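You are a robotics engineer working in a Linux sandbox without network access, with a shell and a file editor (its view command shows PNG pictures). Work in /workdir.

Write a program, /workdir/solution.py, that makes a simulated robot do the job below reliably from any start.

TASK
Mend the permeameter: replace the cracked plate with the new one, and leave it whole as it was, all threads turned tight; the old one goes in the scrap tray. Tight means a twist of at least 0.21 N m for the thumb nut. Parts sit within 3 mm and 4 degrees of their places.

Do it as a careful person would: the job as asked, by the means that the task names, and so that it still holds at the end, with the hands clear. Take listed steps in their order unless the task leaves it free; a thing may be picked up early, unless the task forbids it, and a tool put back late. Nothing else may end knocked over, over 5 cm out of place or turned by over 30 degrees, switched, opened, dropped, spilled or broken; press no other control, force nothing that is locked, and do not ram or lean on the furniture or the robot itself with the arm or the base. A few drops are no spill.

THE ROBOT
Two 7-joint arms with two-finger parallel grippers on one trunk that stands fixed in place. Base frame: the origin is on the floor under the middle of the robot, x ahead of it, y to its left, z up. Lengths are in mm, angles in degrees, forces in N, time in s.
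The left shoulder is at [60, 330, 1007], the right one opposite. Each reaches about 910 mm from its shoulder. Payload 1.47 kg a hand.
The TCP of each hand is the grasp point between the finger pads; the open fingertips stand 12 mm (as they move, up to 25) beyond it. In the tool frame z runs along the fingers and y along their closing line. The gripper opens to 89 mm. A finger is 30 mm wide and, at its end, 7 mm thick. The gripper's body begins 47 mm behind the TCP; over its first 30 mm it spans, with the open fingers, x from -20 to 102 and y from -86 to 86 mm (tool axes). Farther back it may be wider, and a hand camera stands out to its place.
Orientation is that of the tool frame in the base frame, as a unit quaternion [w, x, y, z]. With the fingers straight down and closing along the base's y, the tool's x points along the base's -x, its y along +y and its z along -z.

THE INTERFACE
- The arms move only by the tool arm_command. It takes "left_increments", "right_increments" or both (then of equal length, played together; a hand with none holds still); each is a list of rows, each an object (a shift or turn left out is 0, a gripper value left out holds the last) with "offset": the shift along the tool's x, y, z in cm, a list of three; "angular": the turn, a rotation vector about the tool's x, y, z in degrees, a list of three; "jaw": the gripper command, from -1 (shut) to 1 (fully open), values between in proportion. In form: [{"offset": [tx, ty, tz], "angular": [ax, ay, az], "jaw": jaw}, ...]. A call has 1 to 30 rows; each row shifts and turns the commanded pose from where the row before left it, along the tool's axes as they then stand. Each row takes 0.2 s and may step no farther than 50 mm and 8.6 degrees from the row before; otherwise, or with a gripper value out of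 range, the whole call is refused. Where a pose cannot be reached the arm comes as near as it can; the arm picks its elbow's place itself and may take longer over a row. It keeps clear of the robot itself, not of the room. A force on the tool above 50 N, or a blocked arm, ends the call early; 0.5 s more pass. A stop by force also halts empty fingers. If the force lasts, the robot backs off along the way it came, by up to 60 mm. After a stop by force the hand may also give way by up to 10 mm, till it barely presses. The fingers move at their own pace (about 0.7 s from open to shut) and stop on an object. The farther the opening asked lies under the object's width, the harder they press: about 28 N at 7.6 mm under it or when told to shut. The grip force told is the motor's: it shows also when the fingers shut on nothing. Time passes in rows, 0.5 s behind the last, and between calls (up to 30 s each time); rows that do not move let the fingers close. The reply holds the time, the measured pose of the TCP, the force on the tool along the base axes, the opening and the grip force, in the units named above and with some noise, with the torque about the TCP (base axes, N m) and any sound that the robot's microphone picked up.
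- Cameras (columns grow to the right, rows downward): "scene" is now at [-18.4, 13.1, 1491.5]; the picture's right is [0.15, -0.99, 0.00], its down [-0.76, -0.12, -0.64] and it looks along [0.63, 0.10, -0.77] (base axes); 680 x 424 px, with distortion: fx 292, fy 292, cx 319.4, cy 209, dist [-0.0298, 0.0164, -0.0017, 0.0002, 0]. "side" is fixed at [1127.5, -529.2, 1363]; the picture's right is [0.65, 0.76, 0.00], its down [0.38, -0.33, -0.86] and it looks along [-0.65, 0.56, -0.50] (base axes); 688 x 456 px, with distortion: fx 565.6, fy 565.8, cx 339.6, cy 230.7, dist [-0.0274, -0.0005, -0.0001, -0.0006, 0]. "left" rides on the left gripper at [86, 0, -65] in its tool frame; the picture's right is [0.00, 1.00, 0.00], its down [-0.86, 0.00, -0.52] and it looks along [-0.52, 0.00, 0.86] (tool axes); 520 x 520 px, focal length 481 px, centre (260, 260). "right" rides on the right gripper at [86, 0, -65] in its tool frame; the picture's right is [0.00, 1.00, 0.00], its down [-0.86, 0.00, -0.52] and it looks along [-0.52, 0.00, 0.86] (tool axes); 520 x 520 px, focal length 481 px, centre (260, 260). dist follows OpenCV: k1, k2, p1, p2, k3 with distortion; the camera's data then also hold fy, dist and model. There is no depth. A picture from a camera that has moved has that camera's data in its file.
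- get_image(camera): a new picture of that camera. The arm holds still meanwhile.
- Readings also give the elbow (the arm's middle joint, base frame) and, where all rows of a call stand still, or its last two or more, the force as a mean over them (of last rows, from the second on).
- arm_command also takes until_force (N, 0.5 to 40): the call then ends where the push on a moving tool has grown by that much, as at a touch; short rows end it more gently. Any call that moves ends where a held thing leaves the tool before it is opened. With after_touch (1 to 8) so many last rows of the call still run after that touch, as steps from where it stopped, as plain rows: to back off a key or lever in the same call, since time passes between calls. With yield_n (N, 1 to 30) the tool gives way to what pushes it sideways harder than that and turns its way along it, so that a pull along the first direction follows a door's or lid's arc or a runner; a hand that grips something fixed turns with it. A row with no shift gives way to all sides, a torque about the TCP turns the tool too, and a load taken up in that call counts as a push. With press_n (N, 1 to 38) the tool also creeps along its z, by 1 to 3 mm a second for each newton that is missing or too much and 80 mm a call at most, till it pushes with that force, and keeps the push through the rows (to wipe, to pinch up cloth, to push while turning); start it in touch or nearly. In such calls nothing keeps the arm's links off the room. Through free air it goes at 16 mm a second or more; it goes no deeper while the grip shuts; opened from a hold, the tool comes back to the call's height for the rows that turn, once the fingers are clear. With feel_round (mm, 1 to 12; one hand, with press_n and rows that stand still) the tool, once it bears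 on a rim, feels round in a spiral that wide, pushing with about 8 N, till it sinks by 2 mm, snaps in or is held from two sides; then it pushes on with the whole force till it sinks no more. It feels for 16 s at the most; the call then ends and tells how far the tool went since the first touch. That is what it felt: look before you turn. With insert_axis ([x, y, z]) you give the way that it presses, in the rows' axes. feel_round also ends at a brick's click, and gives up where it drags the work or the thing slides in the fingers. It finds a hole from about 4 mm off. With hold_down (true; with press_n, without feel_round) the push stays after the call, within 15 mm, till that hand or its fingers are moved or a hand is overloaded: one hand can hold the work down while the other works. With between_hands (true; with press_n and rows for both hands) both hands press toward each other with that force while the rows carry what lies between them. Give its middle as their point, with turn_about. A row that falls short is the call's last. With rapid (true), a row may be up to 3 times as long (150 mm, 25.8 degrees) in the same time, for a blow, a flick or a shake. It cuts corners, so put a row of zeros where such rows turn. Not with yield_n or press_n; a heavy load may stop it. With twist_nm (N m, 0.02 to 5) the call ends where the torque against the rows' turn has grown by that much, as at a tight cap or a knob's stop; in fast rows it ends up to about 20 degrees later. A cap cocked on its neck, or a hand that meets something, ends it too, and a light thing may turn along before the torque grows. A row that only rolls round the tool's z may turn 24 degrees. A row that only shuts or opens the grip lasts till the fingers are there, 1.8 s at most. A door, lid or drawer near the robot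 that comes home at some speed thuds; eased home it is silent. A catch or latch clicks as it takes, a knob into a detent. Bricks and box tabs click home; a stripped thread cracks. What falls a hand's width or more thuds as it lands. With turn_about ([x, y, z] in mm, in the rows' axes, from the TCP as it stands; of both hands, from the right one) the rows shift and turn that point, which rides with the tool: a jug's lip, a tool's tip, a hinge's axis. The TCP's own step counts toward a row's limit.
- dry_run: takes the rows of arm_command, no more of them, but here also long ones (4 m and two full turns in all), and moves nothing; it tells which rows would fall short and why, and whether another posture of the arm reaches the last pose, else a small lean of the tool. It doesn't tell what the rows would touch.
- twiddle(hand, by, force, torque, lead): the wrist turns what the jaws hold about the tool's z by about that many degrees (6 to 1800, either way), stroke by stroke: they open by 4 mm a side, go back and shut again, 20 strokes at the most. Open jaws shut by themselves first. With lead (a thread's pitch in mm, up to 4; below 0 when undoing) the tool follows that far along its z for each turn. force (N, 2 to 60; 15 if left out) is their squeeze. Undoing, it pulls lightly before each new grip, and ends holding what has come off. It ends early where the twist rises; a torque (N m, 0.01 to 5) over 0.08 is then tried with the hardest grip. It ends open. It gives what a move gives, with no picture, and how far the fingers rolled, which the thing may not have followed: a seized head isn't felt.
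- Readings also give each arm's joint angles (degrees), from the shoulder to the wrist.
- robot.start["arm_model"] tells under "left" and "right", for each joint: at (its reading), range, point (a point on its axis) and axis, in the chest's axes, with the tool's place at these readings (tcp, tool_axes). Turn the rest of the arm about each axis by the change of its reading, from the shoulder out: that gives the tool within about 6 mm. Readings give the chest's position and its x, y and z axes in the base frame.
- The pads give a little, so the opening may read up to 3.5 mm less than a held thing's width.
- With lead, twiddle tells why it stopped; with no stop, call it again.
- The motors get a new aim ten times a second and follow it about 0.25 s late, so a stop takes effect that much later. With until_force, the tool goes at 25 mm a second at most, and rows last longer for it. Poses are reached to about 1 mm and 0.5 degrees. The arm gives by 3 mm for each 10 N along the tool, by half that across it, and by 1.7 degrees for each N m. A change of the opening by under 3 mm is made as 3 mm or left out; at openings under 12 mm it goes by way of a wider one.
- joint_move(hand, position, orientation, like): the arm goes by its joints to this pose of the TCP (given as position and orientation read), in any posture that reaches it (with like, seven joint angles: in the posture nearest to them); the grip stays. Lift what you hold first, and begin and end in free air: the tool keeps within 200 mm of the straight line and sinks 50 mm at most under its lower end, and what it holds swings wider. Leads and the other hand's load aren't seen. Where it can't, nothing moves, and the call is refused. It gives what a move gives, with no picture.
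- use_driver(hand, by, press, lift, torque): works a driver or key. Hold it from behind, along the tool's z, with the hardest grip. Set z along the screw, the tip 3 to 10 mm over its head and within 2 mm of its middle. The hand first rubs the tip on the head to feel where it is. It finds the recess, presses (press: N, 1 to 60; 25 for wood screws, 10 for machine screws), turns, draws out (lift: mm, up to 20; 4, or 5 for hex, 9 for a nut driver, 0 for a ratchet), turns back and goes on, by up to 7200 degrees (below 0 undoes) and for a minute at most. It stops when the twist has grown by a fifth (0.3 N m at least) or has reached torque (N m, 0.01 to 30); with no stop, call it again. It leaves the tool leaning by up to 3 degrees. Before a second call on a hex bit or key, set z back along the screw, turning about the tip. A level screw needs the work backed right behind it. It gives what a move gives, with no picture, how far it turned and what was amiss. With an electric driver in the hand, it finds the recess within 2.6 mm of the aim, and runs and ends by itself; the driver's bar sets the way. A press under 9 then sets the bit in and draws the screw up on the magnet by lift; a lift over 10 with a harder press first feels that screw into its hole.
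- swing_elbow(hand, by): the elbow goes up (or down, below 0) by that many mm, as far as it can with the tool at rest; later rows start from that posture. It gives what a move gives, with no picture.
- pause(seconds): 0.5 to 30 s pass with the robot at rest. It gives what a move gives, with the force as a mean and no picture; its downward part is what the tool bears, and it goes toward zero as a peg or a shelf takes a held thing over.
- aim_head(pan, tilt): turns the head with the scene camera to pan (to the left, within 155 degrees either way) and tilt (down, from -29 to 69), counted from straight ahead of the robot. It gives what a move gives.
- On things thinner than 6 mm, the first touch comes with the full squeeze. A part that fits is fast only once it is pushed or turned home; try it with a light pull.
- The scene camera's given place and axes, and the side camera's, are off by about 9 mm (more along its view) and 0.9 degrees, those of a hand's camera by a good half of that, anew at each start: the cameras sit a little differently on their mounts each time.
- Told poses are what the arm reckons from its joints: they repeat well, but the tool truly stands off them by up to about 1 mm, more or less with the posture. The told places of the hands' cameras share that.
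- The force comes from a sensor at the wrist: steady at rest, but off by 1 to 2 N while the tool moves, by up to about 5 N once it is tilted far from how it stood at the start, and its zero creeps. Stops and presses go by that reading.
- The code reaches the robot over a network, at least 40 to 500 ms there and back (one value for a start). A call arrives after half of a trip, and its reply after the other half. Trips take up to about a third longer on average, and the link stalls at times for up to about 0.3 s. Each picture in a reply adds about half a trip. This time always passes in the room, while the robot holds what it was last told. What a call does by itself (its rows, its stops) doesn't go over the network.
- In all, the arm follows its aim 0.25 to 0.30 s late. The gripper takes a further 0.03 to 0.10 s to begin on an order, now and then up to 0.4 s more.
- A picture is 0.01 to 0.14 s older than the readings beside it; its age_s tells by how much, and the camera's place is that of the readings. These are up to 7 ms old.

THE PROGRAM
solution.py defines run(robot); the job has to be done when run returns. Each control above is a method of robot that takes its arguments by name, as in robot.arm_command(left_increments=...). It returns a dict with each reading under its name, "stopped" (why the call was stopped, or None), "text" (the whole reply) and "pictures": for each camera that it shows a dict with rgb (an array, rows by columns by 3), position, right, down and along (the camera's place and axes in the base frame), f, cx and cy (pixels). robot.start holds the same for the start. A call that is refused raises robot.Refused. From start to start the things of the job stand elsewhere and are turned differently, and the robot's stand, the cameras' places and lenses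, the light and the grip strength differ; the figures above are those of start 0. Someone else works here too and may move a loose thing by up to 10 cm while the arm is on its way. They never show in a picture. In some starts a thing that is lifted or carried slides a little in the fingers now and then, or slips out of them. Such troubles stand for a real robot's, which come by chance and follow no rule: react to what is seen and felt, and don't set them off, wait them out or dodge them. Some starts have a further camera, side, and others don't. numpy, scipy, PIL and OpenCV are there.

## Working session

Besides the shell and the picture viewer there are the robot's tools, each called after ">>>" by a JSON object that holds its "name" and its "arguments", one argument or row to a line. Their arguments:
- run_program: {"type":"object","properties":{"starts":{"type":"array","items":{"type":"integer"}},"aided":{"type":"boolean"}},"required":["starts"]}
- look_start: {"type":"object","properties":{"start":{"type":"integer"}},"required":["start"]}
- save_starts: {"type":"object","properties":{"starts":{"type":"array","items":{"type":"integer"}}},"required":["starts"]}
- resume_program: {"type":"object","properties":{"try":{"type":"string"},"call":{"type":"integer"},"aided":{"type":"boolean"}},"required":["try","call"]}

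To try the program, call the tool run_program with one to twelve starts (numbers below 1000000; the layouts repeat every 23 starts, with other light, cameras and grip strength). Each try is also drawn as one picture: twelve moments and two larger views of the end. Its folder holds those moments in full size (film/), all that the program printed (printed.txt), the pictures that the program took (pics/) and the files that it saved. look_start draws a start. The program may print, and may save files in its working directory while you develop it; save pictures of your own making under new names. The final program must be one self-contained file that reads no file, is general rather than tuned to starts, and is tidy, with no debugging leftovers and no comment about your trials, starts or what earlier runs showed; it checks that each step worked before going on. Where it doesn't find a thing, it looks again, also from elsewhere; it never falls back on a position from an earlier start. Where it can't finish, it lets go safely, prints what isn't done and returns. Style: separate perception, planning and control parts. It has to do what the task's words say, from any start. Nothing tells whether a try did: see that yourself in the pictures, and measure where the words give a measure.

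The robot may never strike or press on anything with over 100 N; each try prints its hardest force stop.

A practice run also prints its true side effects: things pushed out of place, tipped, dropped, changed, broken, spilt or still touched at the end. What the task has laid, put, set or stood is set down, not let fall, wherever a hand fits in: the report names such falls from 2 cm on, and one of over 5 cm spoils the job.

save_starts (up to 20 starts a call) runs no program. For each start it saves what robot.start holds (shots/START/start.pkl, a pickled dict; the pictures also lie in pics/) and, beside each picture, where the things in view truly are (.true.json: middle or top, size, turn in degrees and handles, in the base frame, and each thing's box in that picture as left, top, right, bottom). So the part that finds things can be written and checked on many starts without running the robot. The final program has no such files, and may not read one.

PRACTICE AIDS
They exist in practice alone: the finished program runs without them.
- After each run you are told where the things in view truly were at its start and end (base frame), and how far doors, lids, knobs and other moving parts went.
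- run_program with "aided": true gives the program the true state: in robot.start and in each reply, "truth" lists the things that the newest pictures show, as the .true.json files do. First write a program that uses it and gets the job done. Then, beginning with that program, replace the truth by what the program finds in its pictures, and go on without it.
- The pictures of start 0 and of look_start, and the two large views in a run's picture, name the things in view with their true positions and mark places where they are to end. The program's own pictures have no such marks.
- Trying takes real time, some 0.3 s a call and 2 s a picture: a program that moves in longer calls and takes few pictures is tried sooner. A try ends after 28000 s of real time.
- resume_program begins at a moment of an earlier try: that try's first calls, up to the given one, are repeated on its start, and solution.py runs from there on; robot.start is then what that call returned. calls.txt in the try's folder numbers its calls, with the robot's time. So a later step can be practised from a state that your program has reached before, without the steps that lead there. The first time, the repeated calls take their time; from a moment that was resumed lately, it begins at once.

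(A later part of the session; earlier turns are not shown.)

```bash
cd /workdir; cat src/p5*
```

```text
# ======================================================================
# CONTROL
# ======================================================================

TOUCH = 3.5         # N
SNUG = 0.08         # N m
TIGHT = 0.4         # N m, nearly twice what is asked
UNDO = 0.8          # N m


class Mishap(Exception):
    """A step did not go as it should; it can be tried again."""


class OutOfReach(Mishap):
    """The arm fell short of a pose, or refused to go there."""


def rows_through(tools, step):
    """The rows that lead from the first pose through the others."""
    rows = []
    for here, there in zip(tools, tools[1:]):
        change = inverse(here) @ there
        shift, turn = change[:3, 3], rotvec(change[:3, :3])
        count = int(max(np.linalg.norm(shift) / step, np.linalg.norm(turn) / 8.4)) + 1
        rows += [{"offset": (rot(-k * turn / count) @ shift / count / 10).tolist(), "angular": (turn / count).tolist()} for k in range(count)]
    return rows


class Link:
    """The robot, with its latest readings."""

    def __init__(self, robot):
        self.robot, self.readings = robot, robot.start

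    def call(self, name, **arguments):
        try:
            self.readings = getattr(self.robot, name)(**arguments)
        except self.robot.Refused as refusal:
            raise OutOfReach(f"the robot refused: {refusal}") from refusal
        return self.readings

    def picture(self, camera):
        return self.robot.get_image(camera=camera)["pictures"][camera]

    def look_from_head(self, pan):
        self.call("aim_head", pan=pan, tilt=48)
        return Picture(self.picture("scene"))


class Hand:
    """One arm with its gripper and camera. `load` is the part in its fingers, `held` that part's pose there, `width` what they grip."""

    def __init__(self, link, side, bench):
        self.link, self.side, self.bench = link, side, bench
        self.aim, self.resting, self.strained = self.pose, False, False
        self.mount, self.cast, self.calibrated = np.eye(4), None, False
        self.load, self.held, self.width, self.balked = None, None, 0.0, False

    def read(self, name):
        return np.array(self.link.readings[f"{self.side}_{name}"], float)

    @property
    def pose(self):
        w, x, y, z = self.read("orientation")
        return pose(self.read("position"), Rotation.from_quat([x, y, z, w]).as_matrix())

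    @property
    def roll(self):
        return 180 + self.read("joint angles")[6] * (1 if self.side == "left" else -1)

    @property
    def opening(self):
        return float(self.read("grip_width"))

    @property
    def grips(self):
        return self.width - 5 < self.opening < self.width + 3 and self.read("gripper_force") > 5

    def play(self, rows, **options):
        """Run the rows; tells why they were stopped, if they were."""
        self.resting = False
        for first in range(0, len(rows), 30):
            batch = rows[first:first + 30]
            reply = self.link.call("arm_command", **{f"{self.side}_increments": batch}, **options)
            short = "out of reach" in reply["text"]
            for row in batch:
                self.aim = self.aim @ pose(10 * np.array(row.get("offset", [0, 0, 0])), rot(row.get("angular", [0, 0, 0])))
            if reply["stopped"] or short or "press_n" in options:
                self.aim = self.pose
            if self.load and not self.grips:
                lost = self.let_go()
                raise Mishap(f"the {lost.name} slipped out of the fingers")
            if short:
                self.strained = True
                raise OutOfReach("a pose was out of reach")
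            if reply["stopped"]:
                return reply["stopped"]
        return None

    def follow(self, tools, step):
        stopped = self.play(rows_through([self.aim, *tools], step))
        if stopped:
            raise Mishap(f"the arm was stopped: {stopped}")

    def move(self, target, step=30.0):
        self.follow(way(self.side, self.roll, [self.aim, target], step, 8.0)[1:], step)

    def carry(self, goal):
        self.follow(self.bench.plan_carry(self.side, self.roll, self.load, self.held, self.aim, goal), CARRY_STEP)

    def feel(self, target, step=1.0, force=TOUCH):
        """Move toward a pose; tells whether something was touched on the way."""
        return self.play(rows_through(way(self.side, self.roll, [self.aim, target], step, 8.0), step), until_force=force) is not None

    def approach(self, target):
        if self.feel(target, 4.0, TOUCH + 1.5):
            raise Mishap("something is in the hand's way")

    def trim(self, target):
        """Take out most of what the arm has fallen short of a pose."""
        for _ in range(4):
            self.play([{}])
            error = inverse(self.pose) @ target
            shift, turn = error[:3, 3], rotvec(error[:3, :3])
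            if np.linalg.norm(shift[:2]) < 0.45 and abs(shift[2]) < 1.0 and np.linalg.norm(turn) < 0.5:
                break
            self.move(self.aim @ pose(0.6 * shift, rot(0.6 * turn)))
        self.aim = target

    def rise(self):
        if self.aim[2, 3] < self.bench.level + TRAVEL_HEIGHT - 12:
            self.move(aloft(self.side, self.aim, self.bench.level), 20.0)

    def hover(self, target):
        leaning_back = self.read("joint angles")[1] < 0 and span(self.aim[:3, 3], target[:3, 3]) > 60
        if self.resting or self.strained or leaning_back:
            self.unwind(target)
        self.rise()
        self.move(aloft(self.side, target, self.bench.level))

    def rest(self):
        if not self.resting:
            self.rise()
            self.move(rest_pose(self.side, self.roll))
            self.resting = True

    def lift_clear(self):
        if self.aim[2, 3] < self.bench.level + TALLEST:
            self.move(raised_to(self.side, self.aim, self.bench.level + TALLEST), 20.0)

    def unwind(self, target):
        """Set out for a pose in a good posture. With the upper arm leaning back or the elbow sunk, the joints' limits get in the way."""
        self.aim = self.pose
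        tool, posture = ready_pose(self.side, target, self.bench.level)
        for get_clear in (self.lift_clear, self.rest):
            with suppress(OutOfReach):
                get_clear()
                self.link.call("joint_move", hand=self.side, position=tool[:3, 3].tolist(), like=[float(angle) for angle in posture],
                               orientation=np.roll(Rotation.from_matrix(tool[:3, :3]).as_quat(), 1).tolist())
                break
        self.aim, self.resting, self.strained = self.pose, False, False

    def jaws(self, opening):
        self.play([{"jaw": float(np.clip(2 * opening / WIDE_OPEN - 1, -1, 1))}])

    def shut_on(self, part, width=None):
        self.width = width or part.width
        self.jaws(self.width - 15)
        if not self.grips:
            raise Mishap(f"the fingers closed to {self.opening:.0f} mm, not on the {part.name}")

    def let_go(self):
        """Open the fingers; the part is then thought to stand where it was held."""
        part, self.load = self.load, None
        place = self.pose @ self.held
        part.place = self.bench.standing(part, upright(place[:3, 3], yaw_of(place)))
        self.bench.loose.append(part)
        self.jaws(self.width + PLAY)
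        return part

    def look(self):
        """A picture from the hand at rest. The aim is also drawn to the measured pose, from which stops and presses part it."""
        self.play([{}])
        self.aim = shifted(self.aim, 0.5 * (self.pose - self.aim)[:3, 3])
        picture = Picture(self.link.picture(self.side), self.pose[:3, 3], self.opening, self.mount, self.cast)
        self.cast = picture.cast
        return picture

    def check_hold(self):
        """See how the part sits in the fingers; tells how far it has slid aside or outward from how it was thought to."""
        before, seen = self.held, find_in_hand(self.look(), self.load.shape, self.held)
        self.held = before if seen is None else seen
        aside, _, outward = (self.held - before)[:3, 3]
        return np.hypot(aside, max(outward, 0))

    def touch_down(self, tool, margin):
        """Come down gently on what should be met at this pose; tells how far above it that was."""
        if not (self.feel(shifted(tool, margin * UP), 4.0, TOUCH + 1.5) or self.feel(shifted(tool, -(margin + 3) * UP))):
            raise Mishap("there was nothing to be felt below")
        self.play([{}])
        self.aim = self.pose
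        return self.aim[2, 3] - tool[2, 3]

    def put_down(self, tool):
        """Lower the held part till it stands, and leave it there. If it touches early at two places, it just hangs low."""
        self.balked = self.touch_down(tool, 11.0) > 8 and not self.balked
        if self.balked:
            raise Mishap(f"the {self.load.name} came down on something")
        self.let_go()
        self.move(backed_off(self.aim), 8.0)
        self.rise()

    def ease_in(self, tool):
        """Lower the held part along its guides; tells whether it has come down to this pose.

        If it catches, it is pressed lightly, and then felt round. A part that slides in the fingers ends a little early.
        """
        if not self.feel(shifted(tool, -4 * UP), 1.3):
            return False
        for allowance, options in ((3.0, {}), (6.0, {"feel_round": 3})):
            if self.pose[2, 3] > tool[2, 3] + allowance:
                self.play([{}] * 10, press_n=8, **options)
        return self.pose[2, 3] < tool[2, 3] + 6.0

    def grasp(self, part, tool, floor):
        """Grip a part from above. A thin one is gripped at a height felt from the floor beside it."""
        if part.thin:
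            low = part.tips - floor + (fingertip(part.width) - fingertip(part.opening)) * abs(tool[2, 2])
            error = self.touch_down(shifted(tool, -low * UP), 5.0)
            if error > 4:
                raise Mishap(f"the fingers came down on something beside the {part.name}")
            tool = shifted(tool, error * UP)
            self.move(tool)
        else:
            self.approach(tool)
        self.shut_on(part)

    def twiddle(self, nut, seat, by, torque):
        """Turn a nut on the post over its seat; tells why that ended early, if it did."""
        calls, raised = int(np.ceil(abs(by) / 900)), nut.place[2, 3] - seat[2]
        for _ in range(calls):
            point = seat + np.clip(raised, 0, THREAD_TRAVEL) * UP
            tool = tool_over(self.side, nut, nominal_hold(nut), point, yaw_and_swing(self.aim)[0])
            self.move(tool)
            self.trim(tool)
            reply = self.link.call("twiddle", hand=self.side, by=float(by / calls), force=15 if by > 0 else 25, torque=torque,
                                   lead=float(np.copysign(PITCH, by)))
            self.aim = self.pose
            if reply["stopped"]:
                return reply["stopped"]
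            raised -= reply["fingers rolled"] / 360 * PITCH
        return ""
```

```bash
cd /workdir; cat src/p4*
```

```text
# ======================================================================
# PLANNING
# ======================================================================

TRAVEL_HEIGHT = 172.0       # of the empty hand over the bench: it then clears the cell
TALLEST = 290.0             # that an unknown thing on the bench is taken to be
CARRY_HEIGHT = 35.0         # of a held part: it clears the tray, and has not far to fall should it slip
CARRY_STEP = 37.0           # the longest row with a held part; near the bench they are a third of that
ROLLS = (180, 160, 200, 140, 220, 120, 240, 100, 260, 80, 280, 60, 300)     # at 180 the hand's camera points outward
LEANS = tuple(range(0, 34, 2))
DETOURS = (0, 45, -45, 90, -90, 140, -140)
GATE = 85.0                 # how far to the side a part has left the cell
NEAREST_REACH = 380.0       # from the shoulder
LEAST_SLACK = -14.0         # as much as leaning the hand makes up for at a nut
MOST_SLACK = 350.0          # with more, the arm is cramped
MAP_STEP = 4.0


def azimuth(side, point):
    return bearing(point - SHOULDER[side])


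def slack(side, tool):
    """How far the arm is from its full stretch at this pose."""
    axis = tool[:3, 2]
    arm = tool[:3, 3] - WRIST_BACK * axis - SHOULDER[side]
    along = arm @ axis
    return ARM_LENGTH - np.hypot(along, np.linalg.norm(arm - along * axis) - WRIST_ASIDE)


def in_reach(side, tool, pivot):
    """The pose, leaned outward about a point by as much as the arm needs to reach it."""
    for _ in range(40):
        if slack(side, tool) < 5:
            tool = turned_about(tool, pivot, lean_toward(azimuth(side, pivot), 1.0))
    return tool


def raised_to(side, tool, z):
    tool = at_height(tool, z)
    return in_reach(side, tool, tool[:3, 3])


def aloft(side, tool, level):
    """The pose, raised to travel over a bench at this level."""
    return raised_to(side, tool, max(level + TRAVEL_HEIGHT, tool[2, 3]))


def backed_off(tool):
    return tool @ pose(-50 * UP)


def rest_pose(side, roll):
    """Up and to the side, out of the other arm's way and of the head's view."""
    point = SHOULDER[side] + [270, np.copysign(100, SHOULDER[side][1]), 113]
    return tool_pose(point, azimuth(side, point) + np.clip(roll, 60, 300))


def ready_pose(side, target, level):
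    """A pose over everything, on the way out to a target, and about the joint angles that put the elbow on top there."""
    heading, sign = azimuth(side, target[:3, 3]), 1 if side == "left" else -1
    roll = np.clip((yaw_and_swing(target)[0] - heading) % 360, 60, 300)
    tool = at_height(tool_pose(SHOULDER[side] + 560 * direction(heading), heading + roll), level + TALLEST + 70)
    return tool, [-sign * heading, 25.0, 0.0, 60.0, 0.0, 95.0, sign * (roll - 180.0)]


def way(side, roll, corners, step, turn):
    """Poses along straight legs, turning the way round that keeps the wrist, now at this roll, off its limit."""
    tools = [corners[0]]
    for start, end in zip(corners, corners[1:]):
        (yaw0, swing0), (yaw1, swing1) = yaw_and_swing(start), yaw_and_swing(end)
        now, then = azimuth(side, start[:3, 3]) + roll, azimuth(side, end[:3, 3])
        yaw0, yaw1 = now + wrap(yaw0 - now), then + (yaw1 - then) % 360
        shift = end[:3, 3] - start[:3, 3]
        if abs(wrap(yaw1 - yaw0)) < 3 and np.linalg.norm(shift[:2]) < 10:
            yaw1 = yaw0 + wrap(yaw1 - yaw0)
        count = int(max(np.linalg.norm(shift) / step, np.hypot(yaw1 - yaw0, np.linalg.norm(swing1 - swing0)) / turn)) + 1
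        tools += [tool_pose(start[:3, 3] + t * shift, yaw0 + t * (yaw1 - yaw0), swing0 + t * (swing1 - swing0))
                  for t in np.arange(1, count + 1) / count]
        roll = yaw1 - then
    return tools


def stride(a, b):
    """The level way from one pose to another, or the way that takes as long as their turn."""
    return max(span(a[:3, 3], b[:3, 3]), abs(wrap(yaw_of(a) - yaw_of(b))) * CARRY_STEP / 8, 1.0)


def view_pose(side, target, level, distance, roll, pitch=0.0, aside=0.0):
    """A pose from which the hand's camera looks at a point, or a little aside of it; None if there is none."""
    yaw = azimuth(side, target) + roll
    turn = tool_pose((0, 0, 0), yaw, lean_toward(yaw, pitch))
    for away in np.arange(distance, distance + 130, 10):
        tool = in_reach(side, shifted(turn, target - apply(turn @ CAMERA, [aside, 0, away])), target)
        if tool[2, 3] > level + TRAVEL_HEIGHT - 10:
            return tool if slack(side, tool) >= 5 and tilt_of(tool) < 36 else None
    return None


def views_all_round(side, target, level, backward):
    views = [(220, 50, 0, 30), (190, 115, 12, -30), (230, 180, -8, 0), (190, 245, 12, 30), (220, 310, -8, -30)]
    return [view_pose(side, target, level, *view) for view in views[::-1 if backward else 1]]


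def nominal_hold(part, lean=0.0):
    """The part's pose in the tool's axes, when gripped with the fingers leaning about their closing line."""
    tool, tip = tool_pose((0, 0, 0), 0.0, lean_toward(180, lean)), fingertip(part.width)
    pinch, lowest = apply(tool, [[-min(0.4 * lean, 8), 0, tip], [-15, 0, tip]])
    return inverse(shifted(tool, [-pinch[0], 0, part.tips - lowest[2]]))


def tipped(part, held, lean):
    """The hold with which a part is leaned more or less than it was gripped, its lowest edge as low as before."""
    turn, corners = pose(matrix=rot(lean * held[1, :3])), corners_of(part.all_round.prisms)
    return held @ inverse(shifted(turn, (corners[:, 2].min() - apply(turn, corners)[:, 2].min()) * UP))


def rescue_holds(part):
    """Ways to hold a part that lies or leans: the width gripped, the hold, the hold to set it down by, and a merit.

    The hand can't lean by over 60 degrees, so the part may be set down tipped: it then sinks onto its foot,
    or, if it lay upside down, stays on its side for a second go. An overturned head is taken by its disc.
    """
    grips = [(part.width, part.waist, 0, lean) for lean in range(0, 181, 15)]
    if part.shape is HEAD:
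        grips += [(2 * HEAD_DISC_RADIUS, 2.5, 90, lean) for lean in range(90, 181, 15)]
    for (width, waist, yaw, lean), aside, depth in itertools.product(grips, (0, 6, -6, 11, -11), (9, 5, 2)):
        turn = tool_pose((0, 0, 0), 0.0, lean_toward(180, lean))[:3, :3].T
        held = pose([-aside, 0, fingertip(width) - depth], turn) @ upright(-waist * UP, yaw)
        release = tipped(part, held, -max(0, (lean - 30) / 2, lean - 60))
        release = release @ pose(min(apply(inverse(release), hand_points(width))[:, 2].min(), 0) * UP)
        sink = apply(inverse(release) @ held, waist * UP)[2] - waist
        if sink < 27:
            yield width, held, release, depth / 3 - abs(aside) / 7 - lean / 20 - max(lean - 105, 0) / 8 - sink / 10


def tool_for(side, held, point, roll):
    """The tool's pose, at a roll, when the part that it holds stands at a point."""
    return upright(point, azimuth(side, point) + roll - yaw_and_swing(inverse(held))[0]) @ inverse(held)


def tool_over(side, part, held, point, yaw):
    """As `tool_for`, but by the hand's yaw; at the arm's full stretch, hand and part lean a little."""
    return in_reach(side, upright(point, yaw) @ inverse(held), point + (part.tips + 6) * UP)


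def rolls_along(side, place):
    """The rolls at which the pads are parallel to a thing's long side, the easiest first."""
    roll = (yaw_of(place) - azimuth(side, place[:3, 3])) % 180
    return sorted((r for r in (roll, roll + 180) if 40 <= r <= 320), key=lambda r: abs(r - 180))


def lean_needed(side, part, point):
    fits = (lean for lean in LEANS if slack(side, tool_for(side, nominal_hold(part, lean), point, 180)) >= 7)
    return next(fits, np.inf)


def nut_slack(side, cell):
    """The arm's slack where it has to lift the farther nut straight off its post."""
    return min(slack(side, tool_pose(apply(cell, [x, 0, POST_TOP + 35]), 0.0)) for x in (-POST_X, POST_X))


def drawn_near(side, cell):
    """The place to which the cell has to be slid for this arm to work on it."""
    while nut_slack(side, cell) < 3:
        cell = shifted(cell, -direction(azimuth(side, cell[:3, 3])))
    return cell


def gaps(points, solids, undersides=False):
    """How far each point is from the solids, given as (pose, prisms); without undersides they reach down for ever."""
    least, faces = np.full(len(points), np.inf), slice(None if undersides else -1)
    for place, prisms in solids:
        local = apply(inverse(place), points)
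        for normals, offsets in (prism.faces for prism in prisms):
            least = np.minimum(least, (local @ normals[faces].T - offsets[faces]).max(1))
    return least


class Bench:
    """What is known of the bench and of the things on it."""

    def __init__(self):
        self.nuts = [Part("thumb nut", NUT, 31, 3.0, 11.0, (x, 0, 93), POST_TOP) for x in (POST_X, -POST_X)]
        self.head = Part("head", HEAD, 32, 12.5, 16.0, (0, 0, 71), POST_TOP - HEAD_DISC_TOP)
        self.ring = Part("soil ring", RING, 54, 16.0, 20.0, (0, 0, 31), PIN_TOP)
        self.old_plate = Part("cracked plate", OLD_PLATE, 54, 0.5, 4.5, (0, 0, GASKET_TOP), PIN_TOP)
        self.new_plate = Part("new plate", NEW_PLATE, 54, 0.5, 4.5, (0, 0, GASKET_TOP), PIN_TOP)
        self.tray = Part("scrap tray", TRAY)
        self.stack = [self.old_plate, self.ring, self.head, *self.nuts]     # what is on the base, from the bottom up
        self.loose = [self.new_plate, self.tray]                            # what stands on the bench
        self.cell = Part("cell", cell_shape(self.stack, untouched=True))
        self.level = USUAL_BENCH_HEIGHT
        self.grid = None
        self.room = self.inland = self.headroom = None      # maps of the distance to anything, to the edge, and to unknown things

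    def seat_of(self, part):
        return self.cell.place @ pose(part.seat)

    def in_tray(self, point):
        return self.tray.place is not None and bool(np.all(np.abs(apply(inverse(self.tray.place), point)[:2]) < [55, 38]))

    def standing(self, part, place):
        """The pose, brought to the height of the bench or of the tray's floor."""
        return at_height(place, self.level + TRAY_FLOOR * (part is not self.tray and self.in_tray(place[:3, 3])))

    def stands(self, part, place):
        return tilt_of(place) < 6 and abs(place[2, 3] - self.standing(part, place)[2, 3]) < 4

    def others(self, *but):
        return [(part.place, TRAY_WALLS if part is self.tray else part.shape.prisms)
                for part in self.loose if part not in but and part.place is not None]

    def solids(self, *but):
        return [(self.cell.place, CELL_BULK)] + self.others(*but)

    def cell_solid(self):
        return self.cell.place, cell_shape(self.stack).prisms

    def screens(self, sought):
        """The things that are high enough to hide something."""
        return self.others(sought, self.old_plate, self.new_plate, *self.nuts)

    def gap(self, part, points):
        """How near the points come to the bench or to any known thing but this part."""
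        return min(points[:, 2].min() - self.level, gaps(points, [self.cell_solid()] + self.others(part)).min())

    def may_stand(self, part, point):
        """A thing can't stand within the cell, and one nut is not to be taken for the other."""
        twins = [(other.place, other.shape.prisms) for other in self.loose if other is not part and other.shape is part.shape]
        return part is self.cell or gaps(point[None], twins + [self.cell_solid()])[0] > 5

    def chart(self, close_ups, overview):
        """Map the bare top, and whatever else stands on it, from pictures taken round the cell."""
        self.grid = level_grid(self.cell.place[:3, 3], 560, MAP_STEP, self.level)
        apart = gaps(self.grid.reshape(-1, 3), self.solids()).reshape(self.grid.shape[:2])
        start = (apart > 15) & (np.linalg.norm(self.grid - self.cell.place[:3, 3], axis=2) < 110)
        for picture in (*close_ups, overview):
            picture.screens += [(self.cell.place, self.cell.shape.prisms)] + self.others()
        near = sum(plain_votes(picture, self.grid, start) for picture in close_ups)
        votes = near + 0.5 * plain_votes(overview, self.grid, start)
        bare = (votes > 0) & ndimage.binary_dilation(near > 0, iterations=3)
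        strange = ndimage.binary_opening((votes < 0) & (apart > 35) & np.maximum.accumulate(bare, axis=1), iterations=7)
        top = cv2.fillConvexPoly(np.zeros(bare.shape, np.uint8), cv2.convexHull(cv2.findNonZero(np.uint8(bare | (apart < 20)))), 1)
        self.room, self.inland = (ndimage.distance_transform_edt(area) * MAP_STEP for area in (bare, top))
        self.headroom = (ndimage.distance_transform_edt(~strange) - ndimage.distance_transform_edt(strange)) * MAP_STEP

    def read(self, layer, points):
        cells = (points[:, :2] - self.grid[0, 0, :2]) / MAP_STEP
        return ndimage.map_coordinates(layer, cells.T[::-1], order=1)

    def may_lie(self, point):
        """What looks like a part is none if it is off the mapped top or on an unknown thing, such as a picture of it."""
        return self.grid is None or min(self.read(self.inland, point[None]), self.read(self.headroom, point[None])) > 0

    def may_hover(self, tool):
        """Whether the hand is high enough to clear anything, or else hardly over anything unknown."""
        points = apply(tool, hand_points(WIDE_OPEN))
        return self.grid is None or bool(np.all((points[:, 2] > self.level + TALLEST) | (self.read(self.headroom, points) > -25)))

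    def rule_out(self, point):
        self.room = np.minimum(self.room, np.maximum(np.linalg.norm(self.grid - point, axis=2) - 30, 0))

    def clearance(self, tool, part, solids):
        """Room round the open hand. Unknown things are taken to rise steeply; they count against a pose but don't forbid it."""
        points = apply(tool, hand_points(part.opening))
        unknown = np.min(self.read(self.headroom, points) + 0.5 * (points[:, 2] - self.level))
        return min(gaps(points, solids).min(), max(unknown, 1.0))

    def plan_reach(self, side, part, holds, point, rolls, solids):
        """The first hold and pose in reach with room for the hand, else the roomiest; None if there is none."""
        best, most = None, 0.0
        for held, roll in itertools.product(holds, rolls):
            tool = tool_for(side, held, point, roll)
            room = self.clearance(tool, part, solids) if slack(side, tool) >= 6 else 0.0
            if room >= 8:
                return held, tool
            if room > most:
                best, most = (held, tool), room
        return best

    def plan_grip(self, side, part, leans):
        rolls = rolls_along(side, part.place) if part.shape is HEAD else ROLLS
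        return self.plan_reach(side, part, [nominal_hold(part, lean) for lean in leans], part.place[:3, 3], rolls, self.solids(part))

    def plan_scrap(self, side, held):
        point = apply(self.tray.place, TRAY_FLOOR * UP)
        return self.plan_reach(side, self.old_plate, [tipped(self.old_plate, held, lean) for lean in LEANS[:8]], point, ROLLS, self.solids())

    def plan_rescue(self, side, part, place):
        """For a part that lies or leans: the pose to grip it in, the width gripped and the hold to set it down by; or None.

        Should both its ends look alike, it is taken to have toppled away from the cell.
        """
        places = [place, part.overturned(place)] if part.reversible else [place]
        onward = UP + 0.5 * direction(bearing(apply(place, part.waist * UP) - self.cell.place[:3, 3]))
        spins = range(0, 360, 180 if part.shape is HEAD else 10)
        for place in sorted(places, key=lambda p: -p[:3, 2] @ onward):
            plans = []
            for (width, held, release, merit), spin in itertools.product(rescue_holds(part), spins):
                tool = place @ upright((0, 0, 0), spin) @ inverse(held)
                if tool[2, 2] > -0.72 or slack(side, tool) < 8 or slack(side, backed_off(tool)) < 0:
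                    continue
                roll = (yaw_and_swing(tool)[0] - azimuth(side, tool[:3, 3])) % 360
                opened, shut = apply(tool, hand_points(width + PLAY)), apply(tool, hand_points(width))
                own = gaps(opened, [(place, part.all_round.prisms)], undersides=True).min()
                if own < 1.4 or not 30 < roll < 330 or not self.may_hover(tool):
                    continue
                swept = [opened + share * (backed_off(tool) - tool)[:3, 3] for share in np.linspace(0, 1, 11)]
                room = self.gap(part, np.vstack([shut, *swept]))
                if room > 1.4:
                    plans.append((merit + min(room, 5) - tilt_of(tool) / 30 - abs(tool[2, 1]) * 3, tool, width, release))
            if plans:
                return max(plans, key=lambda plan: plan[0])[1:]
        return None

    def plan_cell(self, side, part, point, held=None):
        """In the cell the fingers pass between the pins, across the line of the posts."""
        yaw = azimuth(side, self.cell.place[:3, 3]) + rolls_along(side, self.cell.place)[0]
        return tool_over(side, part, nominal_hold(part) if held is None else held, point, yaw)

    def gates(self, part, points):
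        """By way of where a part gets from the cell to each point: one that can stay low passes between the posts."""
        side = np.sign(apply(inverse(self.cell.place), points)[..., 1:2])
        return self.cell.place[:3, 3] + GATE * (part.entry == PIN_TOP) * side * self.cell.place[:3, 1]

    def lane(self, part, point):
        """The strips of bench that a part passes over between the cell and a point."""
        gate, width = self.gates(part, point), 2 * np.linalg.norm(part.shape.face, axis=1).max()
        return [(upright((gate + end) / 2, bearing(end - gate)), [Prism(rectangle(span(gate, end) + width / 2, width), 0, 1)])
                for end in (self.cell.place[:3, 3], point)]

    def plan_parking(self, side, part, held, taker):
        """A pose at which to set a held part down, if possible out of the way of the parts that leave the cell after it."""
        spots, lanes = [], []
        for later in self.stack:
            if later is self.old_plate:
                lanes += self.lane(later, self.tray.place[:3, 3]) + self.lane(later, self.new_plate.place[:3, 3])
            elif not later.thin and (plan := self.free_place(side, later, nominal_hold(later), side, spots, lanes)):
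                spots.append((plan[0] @ nominal_hold(later), later.shape.prisms))
                lanes += self.lane(later, plan[1])
        wishes = ((spots, lanes), (spots, []), ([], []), ([], [], 790))
        plans = (self.free_place(side, part, held, taker, *wish) for wish in wishes)
        return next(filter(None, plans), None)

    def free_place(self, side, part, held, taker, spots, lanes, farthest=700):
        """The tool's pose and the point for a part on bare top, no farther than that from the taker's shoulder.

        Places that both arms reach are kept for handing the plates over.
        """
        points = self.grid[::2, ::2][self.room[::2, ::2] > 25]
        gates = self.gates(part, points)
        far = {name: np.linalg.norm(points[:, :2] - shoulder[:2], axis=1) for name, shoulder in SHOULDER.items()}
        solids, rim = self.solids(part) + spots, face_points(part.shape.face, 1.0, [1])
        radius, size = np.linalg.norm(rim, axis=1).min(), np.linalg.norm(rim, axis=1).max()
        cost = np.linalg.norm(points - gates, axis=1)
        if part is self.new_plate:
            cost += np.linalg.norm(points - part.place[:3, 3], axis=1)
        else:
            shared = np.maximum(*far.values())
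            cost += np.maximum(760 - shared if taker == side else 3 * (shared - 680), 0)
        cost += 40 * sum(gaps(gates + share * (points - gates), self.others(part)) < size + 8 for share in np.arange(0.1, 1, 0.15))
        holds = [tipped(part, held, lean) for lean in LEANS[:5]] if part.thin else [held]
        for apart, margin in ((40, 30), (30, 20), (20, 10)):
            good = (gaps(points, solids) > radius + apart) & (self.read(self.room, points) > radius + margin)
            good &= (far[taker] > NEAREST_REACH) & (far[taker] < farthest) & (far[side] < 800) & (gaps(points, lanes) > radius + 8)
            for hold, point in itertools.product(holds, points[good][np.argsort(cost[good])]):
                for roll in ROLLS[:9]:
                    tool = tool_for(side, hold, point, roll)
                    outline = apply(tool @ hold, rim)
                    if (12 <= slack(side, tool) <= MOST_SLACK and self.read(self.room, outline).min() >= margin and gaps(outline, lanes).min() >= 8
                            and gaps(outline, solids).min() >= apart and self.clearance(tool, part, solids) >= apart / 2):
                        return tool, point
        return None

    def lowest_safe(self, points):
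        """How low each point may be as it passes over the bench."""
        height = np.clip(2 * (8 - self.read(self.headroom, points)), CARRY_HEIGHT, TRAVEL_HEIGHT)
        for place, prisms in [self.cell_solid()] + self.others():
            local = apply(inverse(place), points)
            for prism in prisms:
                normals, offsets = prism.faces
                over = (local @ normals[:-2].T - offsets[:-2]).max(1) < 14
                height[over] = np.maximum(height[over], prism.high + 9)
        return self.level + height

    def hazard(self, side, part, points):
        """How bad it is to carry a part over each point: should it slip, it is to land flat on the bench."""
        points = points * [1, 1, 0] + self.level * UP
        cramped = np.linalg.norm(points[:, :2] - SHOULDER[side][:2], axis=1) < NEAREST_REACH - 70
        return 1.0 * (gaps(points, self.others(part)) < 12) + 3.0 * ((self.read(self.inland, points) < 15) | cramped)

    def exits(self, tool):
        """Where a part may be taken first, if it is on the cell: nowhere, out to either side, or out over the nearer end."""
        outward, across = (tool - self.cell.place)[:3, 3] * [1, 1, 0], GATE * self.cell.place[:3, 1]
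        on_cell = np.linalg.norm(outward) < POST_X + 12
        return [shifted(tool, on_cell * shift) for shift in (0 * UP, across, -across, outward)]

    def plan_carry(self, side, roll, part, held, start, goal):
        """A low way for a held part, round other things and, if that is lower, between the posts; it ends over the goal."""
        underside = apply(held, np.vstack([face_points(prism.outline, prism.low, (1, 0.5)) for prism in part.shape.prisms]))
        points = np.vstack([underside, hand_points(part.width)])
        best, least = None, np.inf
        for (first, last), detour in itertools.product(zip(self.exits(start), self.exits(goal)), DETOURS):
            tools = way(side, roll, [start, first, last, goal], 12.0, 6.0)
            legs = [len(way(side, roll, leg, 12.0, 6.0)) - 1 for leg in ([start, first], [last, goal])]
            bulge = np.pad(np.sin(np.linspace(0, np.pi, len(tools) - sum(legs))), legs)
            aside = detour * direction(bearing((last - first)[:3, 3]) + 90)
            tools = [shifted(tool, share * aside) for tool, share in zip(tools, bulge)]
            for _ in range(2):
                swept = np.vstack([apply(tool, points) for tool in tools])
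                lifts = (self.lowest_safe(swept) - swept[:, 2]).reshape(len(tools), -1).max(1)
                heights = ndimage.maximum_filter1d(lifts + [tool[2, 3] for tool in tools], 3)
                tools = [raised_to(side, tool, z) for tool, z in zip(tools, heights)]
            cost = sum(stride(a, b) * (1 + 16 * self.hazard(side, part, apply(b, underside)).max()
                                       + (((b @ held)[2, 3] - self.level) / 23) ** 2 + tilt_of(b @ held) / 3) for a, b in zip(tools, tools[1:]))
            if cost < least:
                best, least = tools, cost
        kept = best[:1]
        for tool, after in zip(best[1:], best[2:]):
            low = (tool @ held)[2, 3] < self.level + CARRY_HEIGHT + 10
            if low or stride(kept[-1], after) > CARRY_STEP or np.ptp([each[2, 3] for each in (kept[-1], tool, after)]) > 2:
                kept.append(tool)
        return kept + best[-1:]
```

```bash
cd /workdir; cat src/p1* src/p2*
```

```text
import itertools
from contextlib import suppress
from dataclasses import dataclass
from functools import cached_property, partial

import cv2
import numpy as np
from scipy import ndimage
from scipy.spatial.transform import Rotation

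# ======================================================================
# GEOMETRY (mm, degrees; a pose is a 4 x 4 matrix in the base frame)
# ======================================================================

UP = np.array([0.0, 0.0, 1.0])
FINGERS_DOWN = np.diag([-1.0, 1.0, -1.0])


def rot(vector):
    return Rotation.from_rotvec(vector, degrees=True).as_matrix()


def rotvec(matrix):
    return Rotation.from_matrix(matrix).as_rotvec(degrees=True)


def pose(position=(0.0, 0.0, 0.0), matrix=np.eye(3)):
    out = np.eye(4)
    out[:3, :3], out[:3, 3] = matrix, position
    return out


def upright(position, yaw=0.0):
    return pose(position, rot(yaw * UP))


def inverse(p):
    return pose(-p[:3, :3].T @ p[:3, 3], p[:3, :3].T)


def apply(p, points):
    return np.asarray(points) @ p[:3, :3].T + p[:3, 3]


def shifted(p, shift):
    return pose(p[:3, 3] + shift, p[:3, :3])


def at_height(p, z):
    return shifted(p, (z - p[2, 3]) * UP)


def turned_about(p, point, vector):
    return pose(point, rot(vector)) @ pose(-np.asarray(point)) @ p


def direction(angle):
    return np.array([np.cos(np.radians(angle)), np.sin(np.radians(angle)), 0.0])


def bearing(vector):
    return float(np.degrees(np.arctan2(vector[1], vector[0])))


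def wrap(angle, period=360.0):
    return (angle + period / 2) % period - period / 2


def span(a, b):
    """Level distance between two points."""
    return float(np.hypot(a[0] - b[0], a[1] - b[1]))


def yaw_of(p):
    return bearing(p[:3, 0])


def tilt_of(p):
    return float(np.degrees(np.arccos(np.clip(abs(p[2, 2]), 0.0, 1.0))))


def tool_pose(position, yaw, swing=(0.0, 0.0, 0.0)):
    """Fingers down, turned by yaw, then swung about a level rotation vector."""
    return pose(position, rot(swing) @ rot(yaw * UP) @ FINGERS_DOWN)


def yaw_and_swing(tool):
    axis = np.cross(-UP, tool[:3, 2])
    swing = axis / max(np.linalg.norm(axis), 1e-9) * tilt_of(tool)
    return bearing(-(rot(-swing) @ tool[:3, 0])), swing


def lean_toward(heading, angle):
    """The swing that points the fingers toward a compass heading."""
    return np.cross(-UP, direction(heading)) * angle

# ======================================================================
# MODELS of the robot and of the parts (a part's origin is the middle of its underside)
# ======================================================================

SHOULDER = {"left": np.array([60.0, 330.0, 1007.0]), "right": np.array([60.0, -330.0, 1007.0])}
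ARM_LENGTH, WRIST_BACK, WRIST_ASIDE = 648.9, 247.0, 76.0
CAMERA = pose([86.0, 0.0, -65.0], np.array([[0.0, -0.8554, -0.518], [1.0, 0.0, 0.0], [0.0, -0.518, 0.8554]]))
WIDE_OPEN, PLAY = 89.0, 13.0    # the widest opening, and by how much the open fingers clear a part


def fingertip(opening):
    """How far the fingertips stand beyond the TCP; the fingers swing on links."""
    return np.sqrt(55.0 ** 2 - (35.465 - (WIDE_OPEN - opening) / 2) ** 2) - 29.34


def hand_points(opening):
    """Points on the outside of the fingers, the body, the camera and the wrist, in the tool's axes."""
    fingers = [(x, sign * (opening / 2 + y), fingertip(opening) - z) for x in range(-15, 16, 6) for sign in (1, -1)
               for y, z in ((0, 0), (7, 0), (12, 25), (18, 32), (25, 40), (33, 47), (42, 55))]
    across = (-36, -12, 12, 36)
    return np.array([*fingers, *itertools.product((-20, 0, 20), across, [-47]), *itertools.product(range(-60, 41, 25), across, [-90]),
                     *itertools.product((70, 92, 115), (-16, 0, 16), [-60]), *itertools.product((-50, 0, 50), (-50, 0, 50), [-160]),
                     *itertools.product((-120, -60, 0, 50), (-55, 0, 55), [-230])])


def circle(radius, x=0.0, y=0.0, count=32):
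    angle = np.arange(count) * 2 * np.pi / count
    return np.column_stack([x + radius * np.cos(angle), y + radius * np.sin(angle)])


def rectangle(length, width, x=0.0, y=0.0):
    return np.array([[1, 1], [-1, 1], [-1, -1], [1, -1]]) * [length / 2, width / 2] + [x, y]


def along_outline(outline, spacing):
    """Points along a closed outline with their unit tangents."""
    sides = np.roll(outline, -1, 0) - outline
    lengths = np.linalg.norm(sides, axis=1)
    counts = np.maximum(1, np.round(lengths / spacing)).astype(int)
    index = np.repeat(np.arange(len(outline)), counts)
    share = np.concatenate([(np.arange(n) + 0.5) / n for n in counts])
    return outline[index] + share[:, None] * sides[index], (sides / lengths[:, None])[index]


def face_points(outline, level, scales):
    """Points spread over a level face, on shrunk copies of its outline."""
    flat = np.vstack([along_outline(outline, 6.0)[0] * scale for scale in scales])
    return np.column_stack([flat, np.full(len(flat), level)])


@dataclass
class Prism:
    """An upright solid.

    `edges` names those that show well: t(op) or only its f(ar) side, s(ides), b(ottom); c if it has the part's colour.
    """
    outline: np.ndarray
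    low: float
    high: float
    edges: str = "ts"

    def moved(self, shift, edges):
        return Prism(self.outline + shift[:2], self.low + shift[2], self.high + shift[2], edges)

    @cached_property
    def faces(self):
        """Outward normals and offsets of the planes that bound it; the underside comes last."""
        hull = self.outline[cv2.convexHull(np.float32(self.outline), returnPoints=False)[:, 0]]
        sides = np.roll(hull, -1, 0) - hull
        normals = np.column_stack([sides[:, 1], -sides[:, 0], np.zeros(len(hull))]) / np.linalg.norm(sides, axis=1)[:, None]
        return np.vstack([normals, UP, -UP]), np.r_[np.sum(normals[:, :2] * hull, 1), self.high, -self.low]


@dataclass(eq=False)
class Shape:
    """`face` is the flat outline of one colour, at `level`, by which the part is first picked out."""
    prisms: list
    colour: str
    face: np.ndarray
    level: float
    period: float = 0.0         # its look repeats after this turn; 0 if it is round


def corners_of(prisms):
    return np.vstack([np.column_stack([prism.outline, np.full(len(prism.outline), level)]) for prism in prisms for level in (prism.low, prism.high)])


def mark(outline, level):
    """A line on a face, such as the rim of a hole."""
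    return Prism(outline, level, level, "t")


USUAL_BENCH_HEIGHT = 740.0      # only to begin the search; the true height is then seen and felt
BASE_TOP, GASKET_TOP, PIN_TOP, POST_X, POST_TOP = 17.5, 22.0, 45.0, 50.0, 110.0
HEAD_DISC_RADIUS, HEAD_DISC_TOP, TRAY_FLOOR = 29.0, 10.3, 4.0
PITCH, THREAD_TRAVEL = 1.25, 7.3
NUT_OUTLINE = circle(15.45 + 0.65 * np.cos(np.arange(56) * np.pi / 4), count=56)
HEAD_DISC = circle(HEAD_DISC_RADIUS)
HEAD_OUTLINE = np.vstack([[[66, -16], [66, 16]], HEAD_DISC[3:14], [[-66, 16], [-66, -16]], HEAD_DISC[19:30]])

BASE = Shape([Prism(rectangle(132.3, 88), 0, BASE_TOP, "t"), Prism(circle(27), BASE_TOP, GASKET_TOP, "tc")]
             + [Prism(circle(4, x, count=16), BASE_TOP, POST_TOP - 1, "s") for x in (-POST_X, POST_X)]
             + [mark(circle(3.1, x, count=16), POST_TOP) for x in (-POST_X, POST_X)]
             + [Prism(circle(3, x, y, 8), BASE_TOP, PIN_TOP, "") for x in (-22, 22) for y in (-22, 22)]
             + [Prism(rectangle(176, 8), 4, 13, "")],
             "black", circle(27), GASKET_TOP, 180)
NEW_PLATE = Shape([Prism(circle(27.1), 1, 8.1, "tsb"), Prism(circle(27.1), 8.1, 8.1, "c")], "white", circle(27), 9)
OLD_PLATE = Shape([Prism(circle(27.1), 1, 8.1, "tsbc")], "brown", circle(27), 9)
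RING = Shape([Prism(circle(27), 0, 40.3, "tsbc"), mark(circle(25.4), 40.3)], "brown", circle(27), 40)
HEAD = Shape([Prism(HEAD_DISC, 0, HEAD_DISC_TOP, "tsc"), Prism(rectangle(132.2, 32), 10.4, 22, "tsbc"), Prism(circle(2.55, count=12), 22, 42, "t")]
             + [mark(circle(4.9, x, count=16), 22) for x in (-POST_X, POST_X)], "blue", HEAD_OUTLINE, 22, 180)
HEAD_WITH_GASKET = Shape([Prism(circle(27), 0, 2, "b"), Prism(HEAD_DISC, 2, HEAD_DISC_TOP, "tsb"), *HEAD.prisms[1:]],
                         "blue", HEAD.face, HEAD.level, HEAD.period)
NUT = Shape([Prism(NUT_OUTLINE, 0, 16.2, "tsc"), mark(circle(4.3, count=14), 16.2)], "black", circle(15.5), 16.2, 360 / 7)
NUT_WITH_HUB = Shape([Prism(NUT_OUTLINE, 5.4, 16.2, "tsbc"), Prism(circle(8, count=16), 0, 5.4, "tsbc"), NUT.prisms[1],
                      Prism(circle(4.3, count=14), 0, 0, "b")], "black", NUT.face, NUT.level, NUT.period)
TRAY_OUTLINE = np.vstack([circle(7, x, y, 12)[[3 * k, 3 * k + 1, 3 * k + 2, (3 * k + 3) % 12]] for k, (x, y) in enumerate(rectangle(135.7, 100.3))])
TRAY = Shape([Prism(TRAY_OUTLINE, 0, 27.3, "tc")], "red", rectangle(150, 115), 28, 180)

TRAY_WALLS = ([Prism(rectangle(150, 4, 0, y), 0, 28) for y in (-55.5, 55.5)]
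              + [Prism(rectangle(4, 115, x, 0), 0, 28) for x in (-73, 73)])
CELL_BULK = [Prism(rectangle(176, 88), 0, BASE_TOP), Prism(rectangle(134, 58), 0, POST_TOP + 3)]


@dataclass(eq=False)
class Part:
    name: str
    shape: Shape
    width: float = 0.0          # between the pads
    tips: float = 0.0           # how far over its underside the fingertips grip
    waist: float = 0.0          # how far over its underside the middle of what they grip is
    seat: tuple = (0, 0, 0)     # its place in the cell
    entry: float = 0.0          # its height in the cell when it meets the pins or posts that guide it
    place: np.ndarray = None    # where it was last seen

    @property
    def opening(self):
        return self.width + PLAY

    @property
    def thin(self):
        return self.shape.level < 10

    @property
    def reversible(self):
        """Whether it looks the same upside down."""
        return self.shape not in (NUT, HEAD)

    @property
    def all_round(self):
        """Its shape as seen from any side; upright, the nut and the head hide what they stand on."""
        return {NUT: NUT_WITH_HUB, HEAD: HEAD_WITH_GASKET}.get(self.shape, self.shape)

    def overturned(self, place):
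        return place @ turned_about(np.eye(4), self.waist * UP, [180, 0, 0])


def cell_shape(stack, untouched=False):
    """The base with these parts on it. Once a part has been moved, its edges no longer tell where the base is."""
    top = next((part for part in reversed(stack) if part.shape is not NUT), Part("base", BASE))
    prisms = [prism.moved(np.zeros(3), prism.edges.replace("c", "") if stack else prism.edges) for prism in BASE.prisms]
    for part in stack:
        for prism in part.shape.prisms:
            edges = "" if part is not top else prism.edges if untouched else "c" * ("c" in prism.edges)
            prisms.append(prism.moved(part.seat, edges))
    return Shape(prisms, top.shape.colour, top.shape.face, top.seat[2] + top.shape.level, 180)
```

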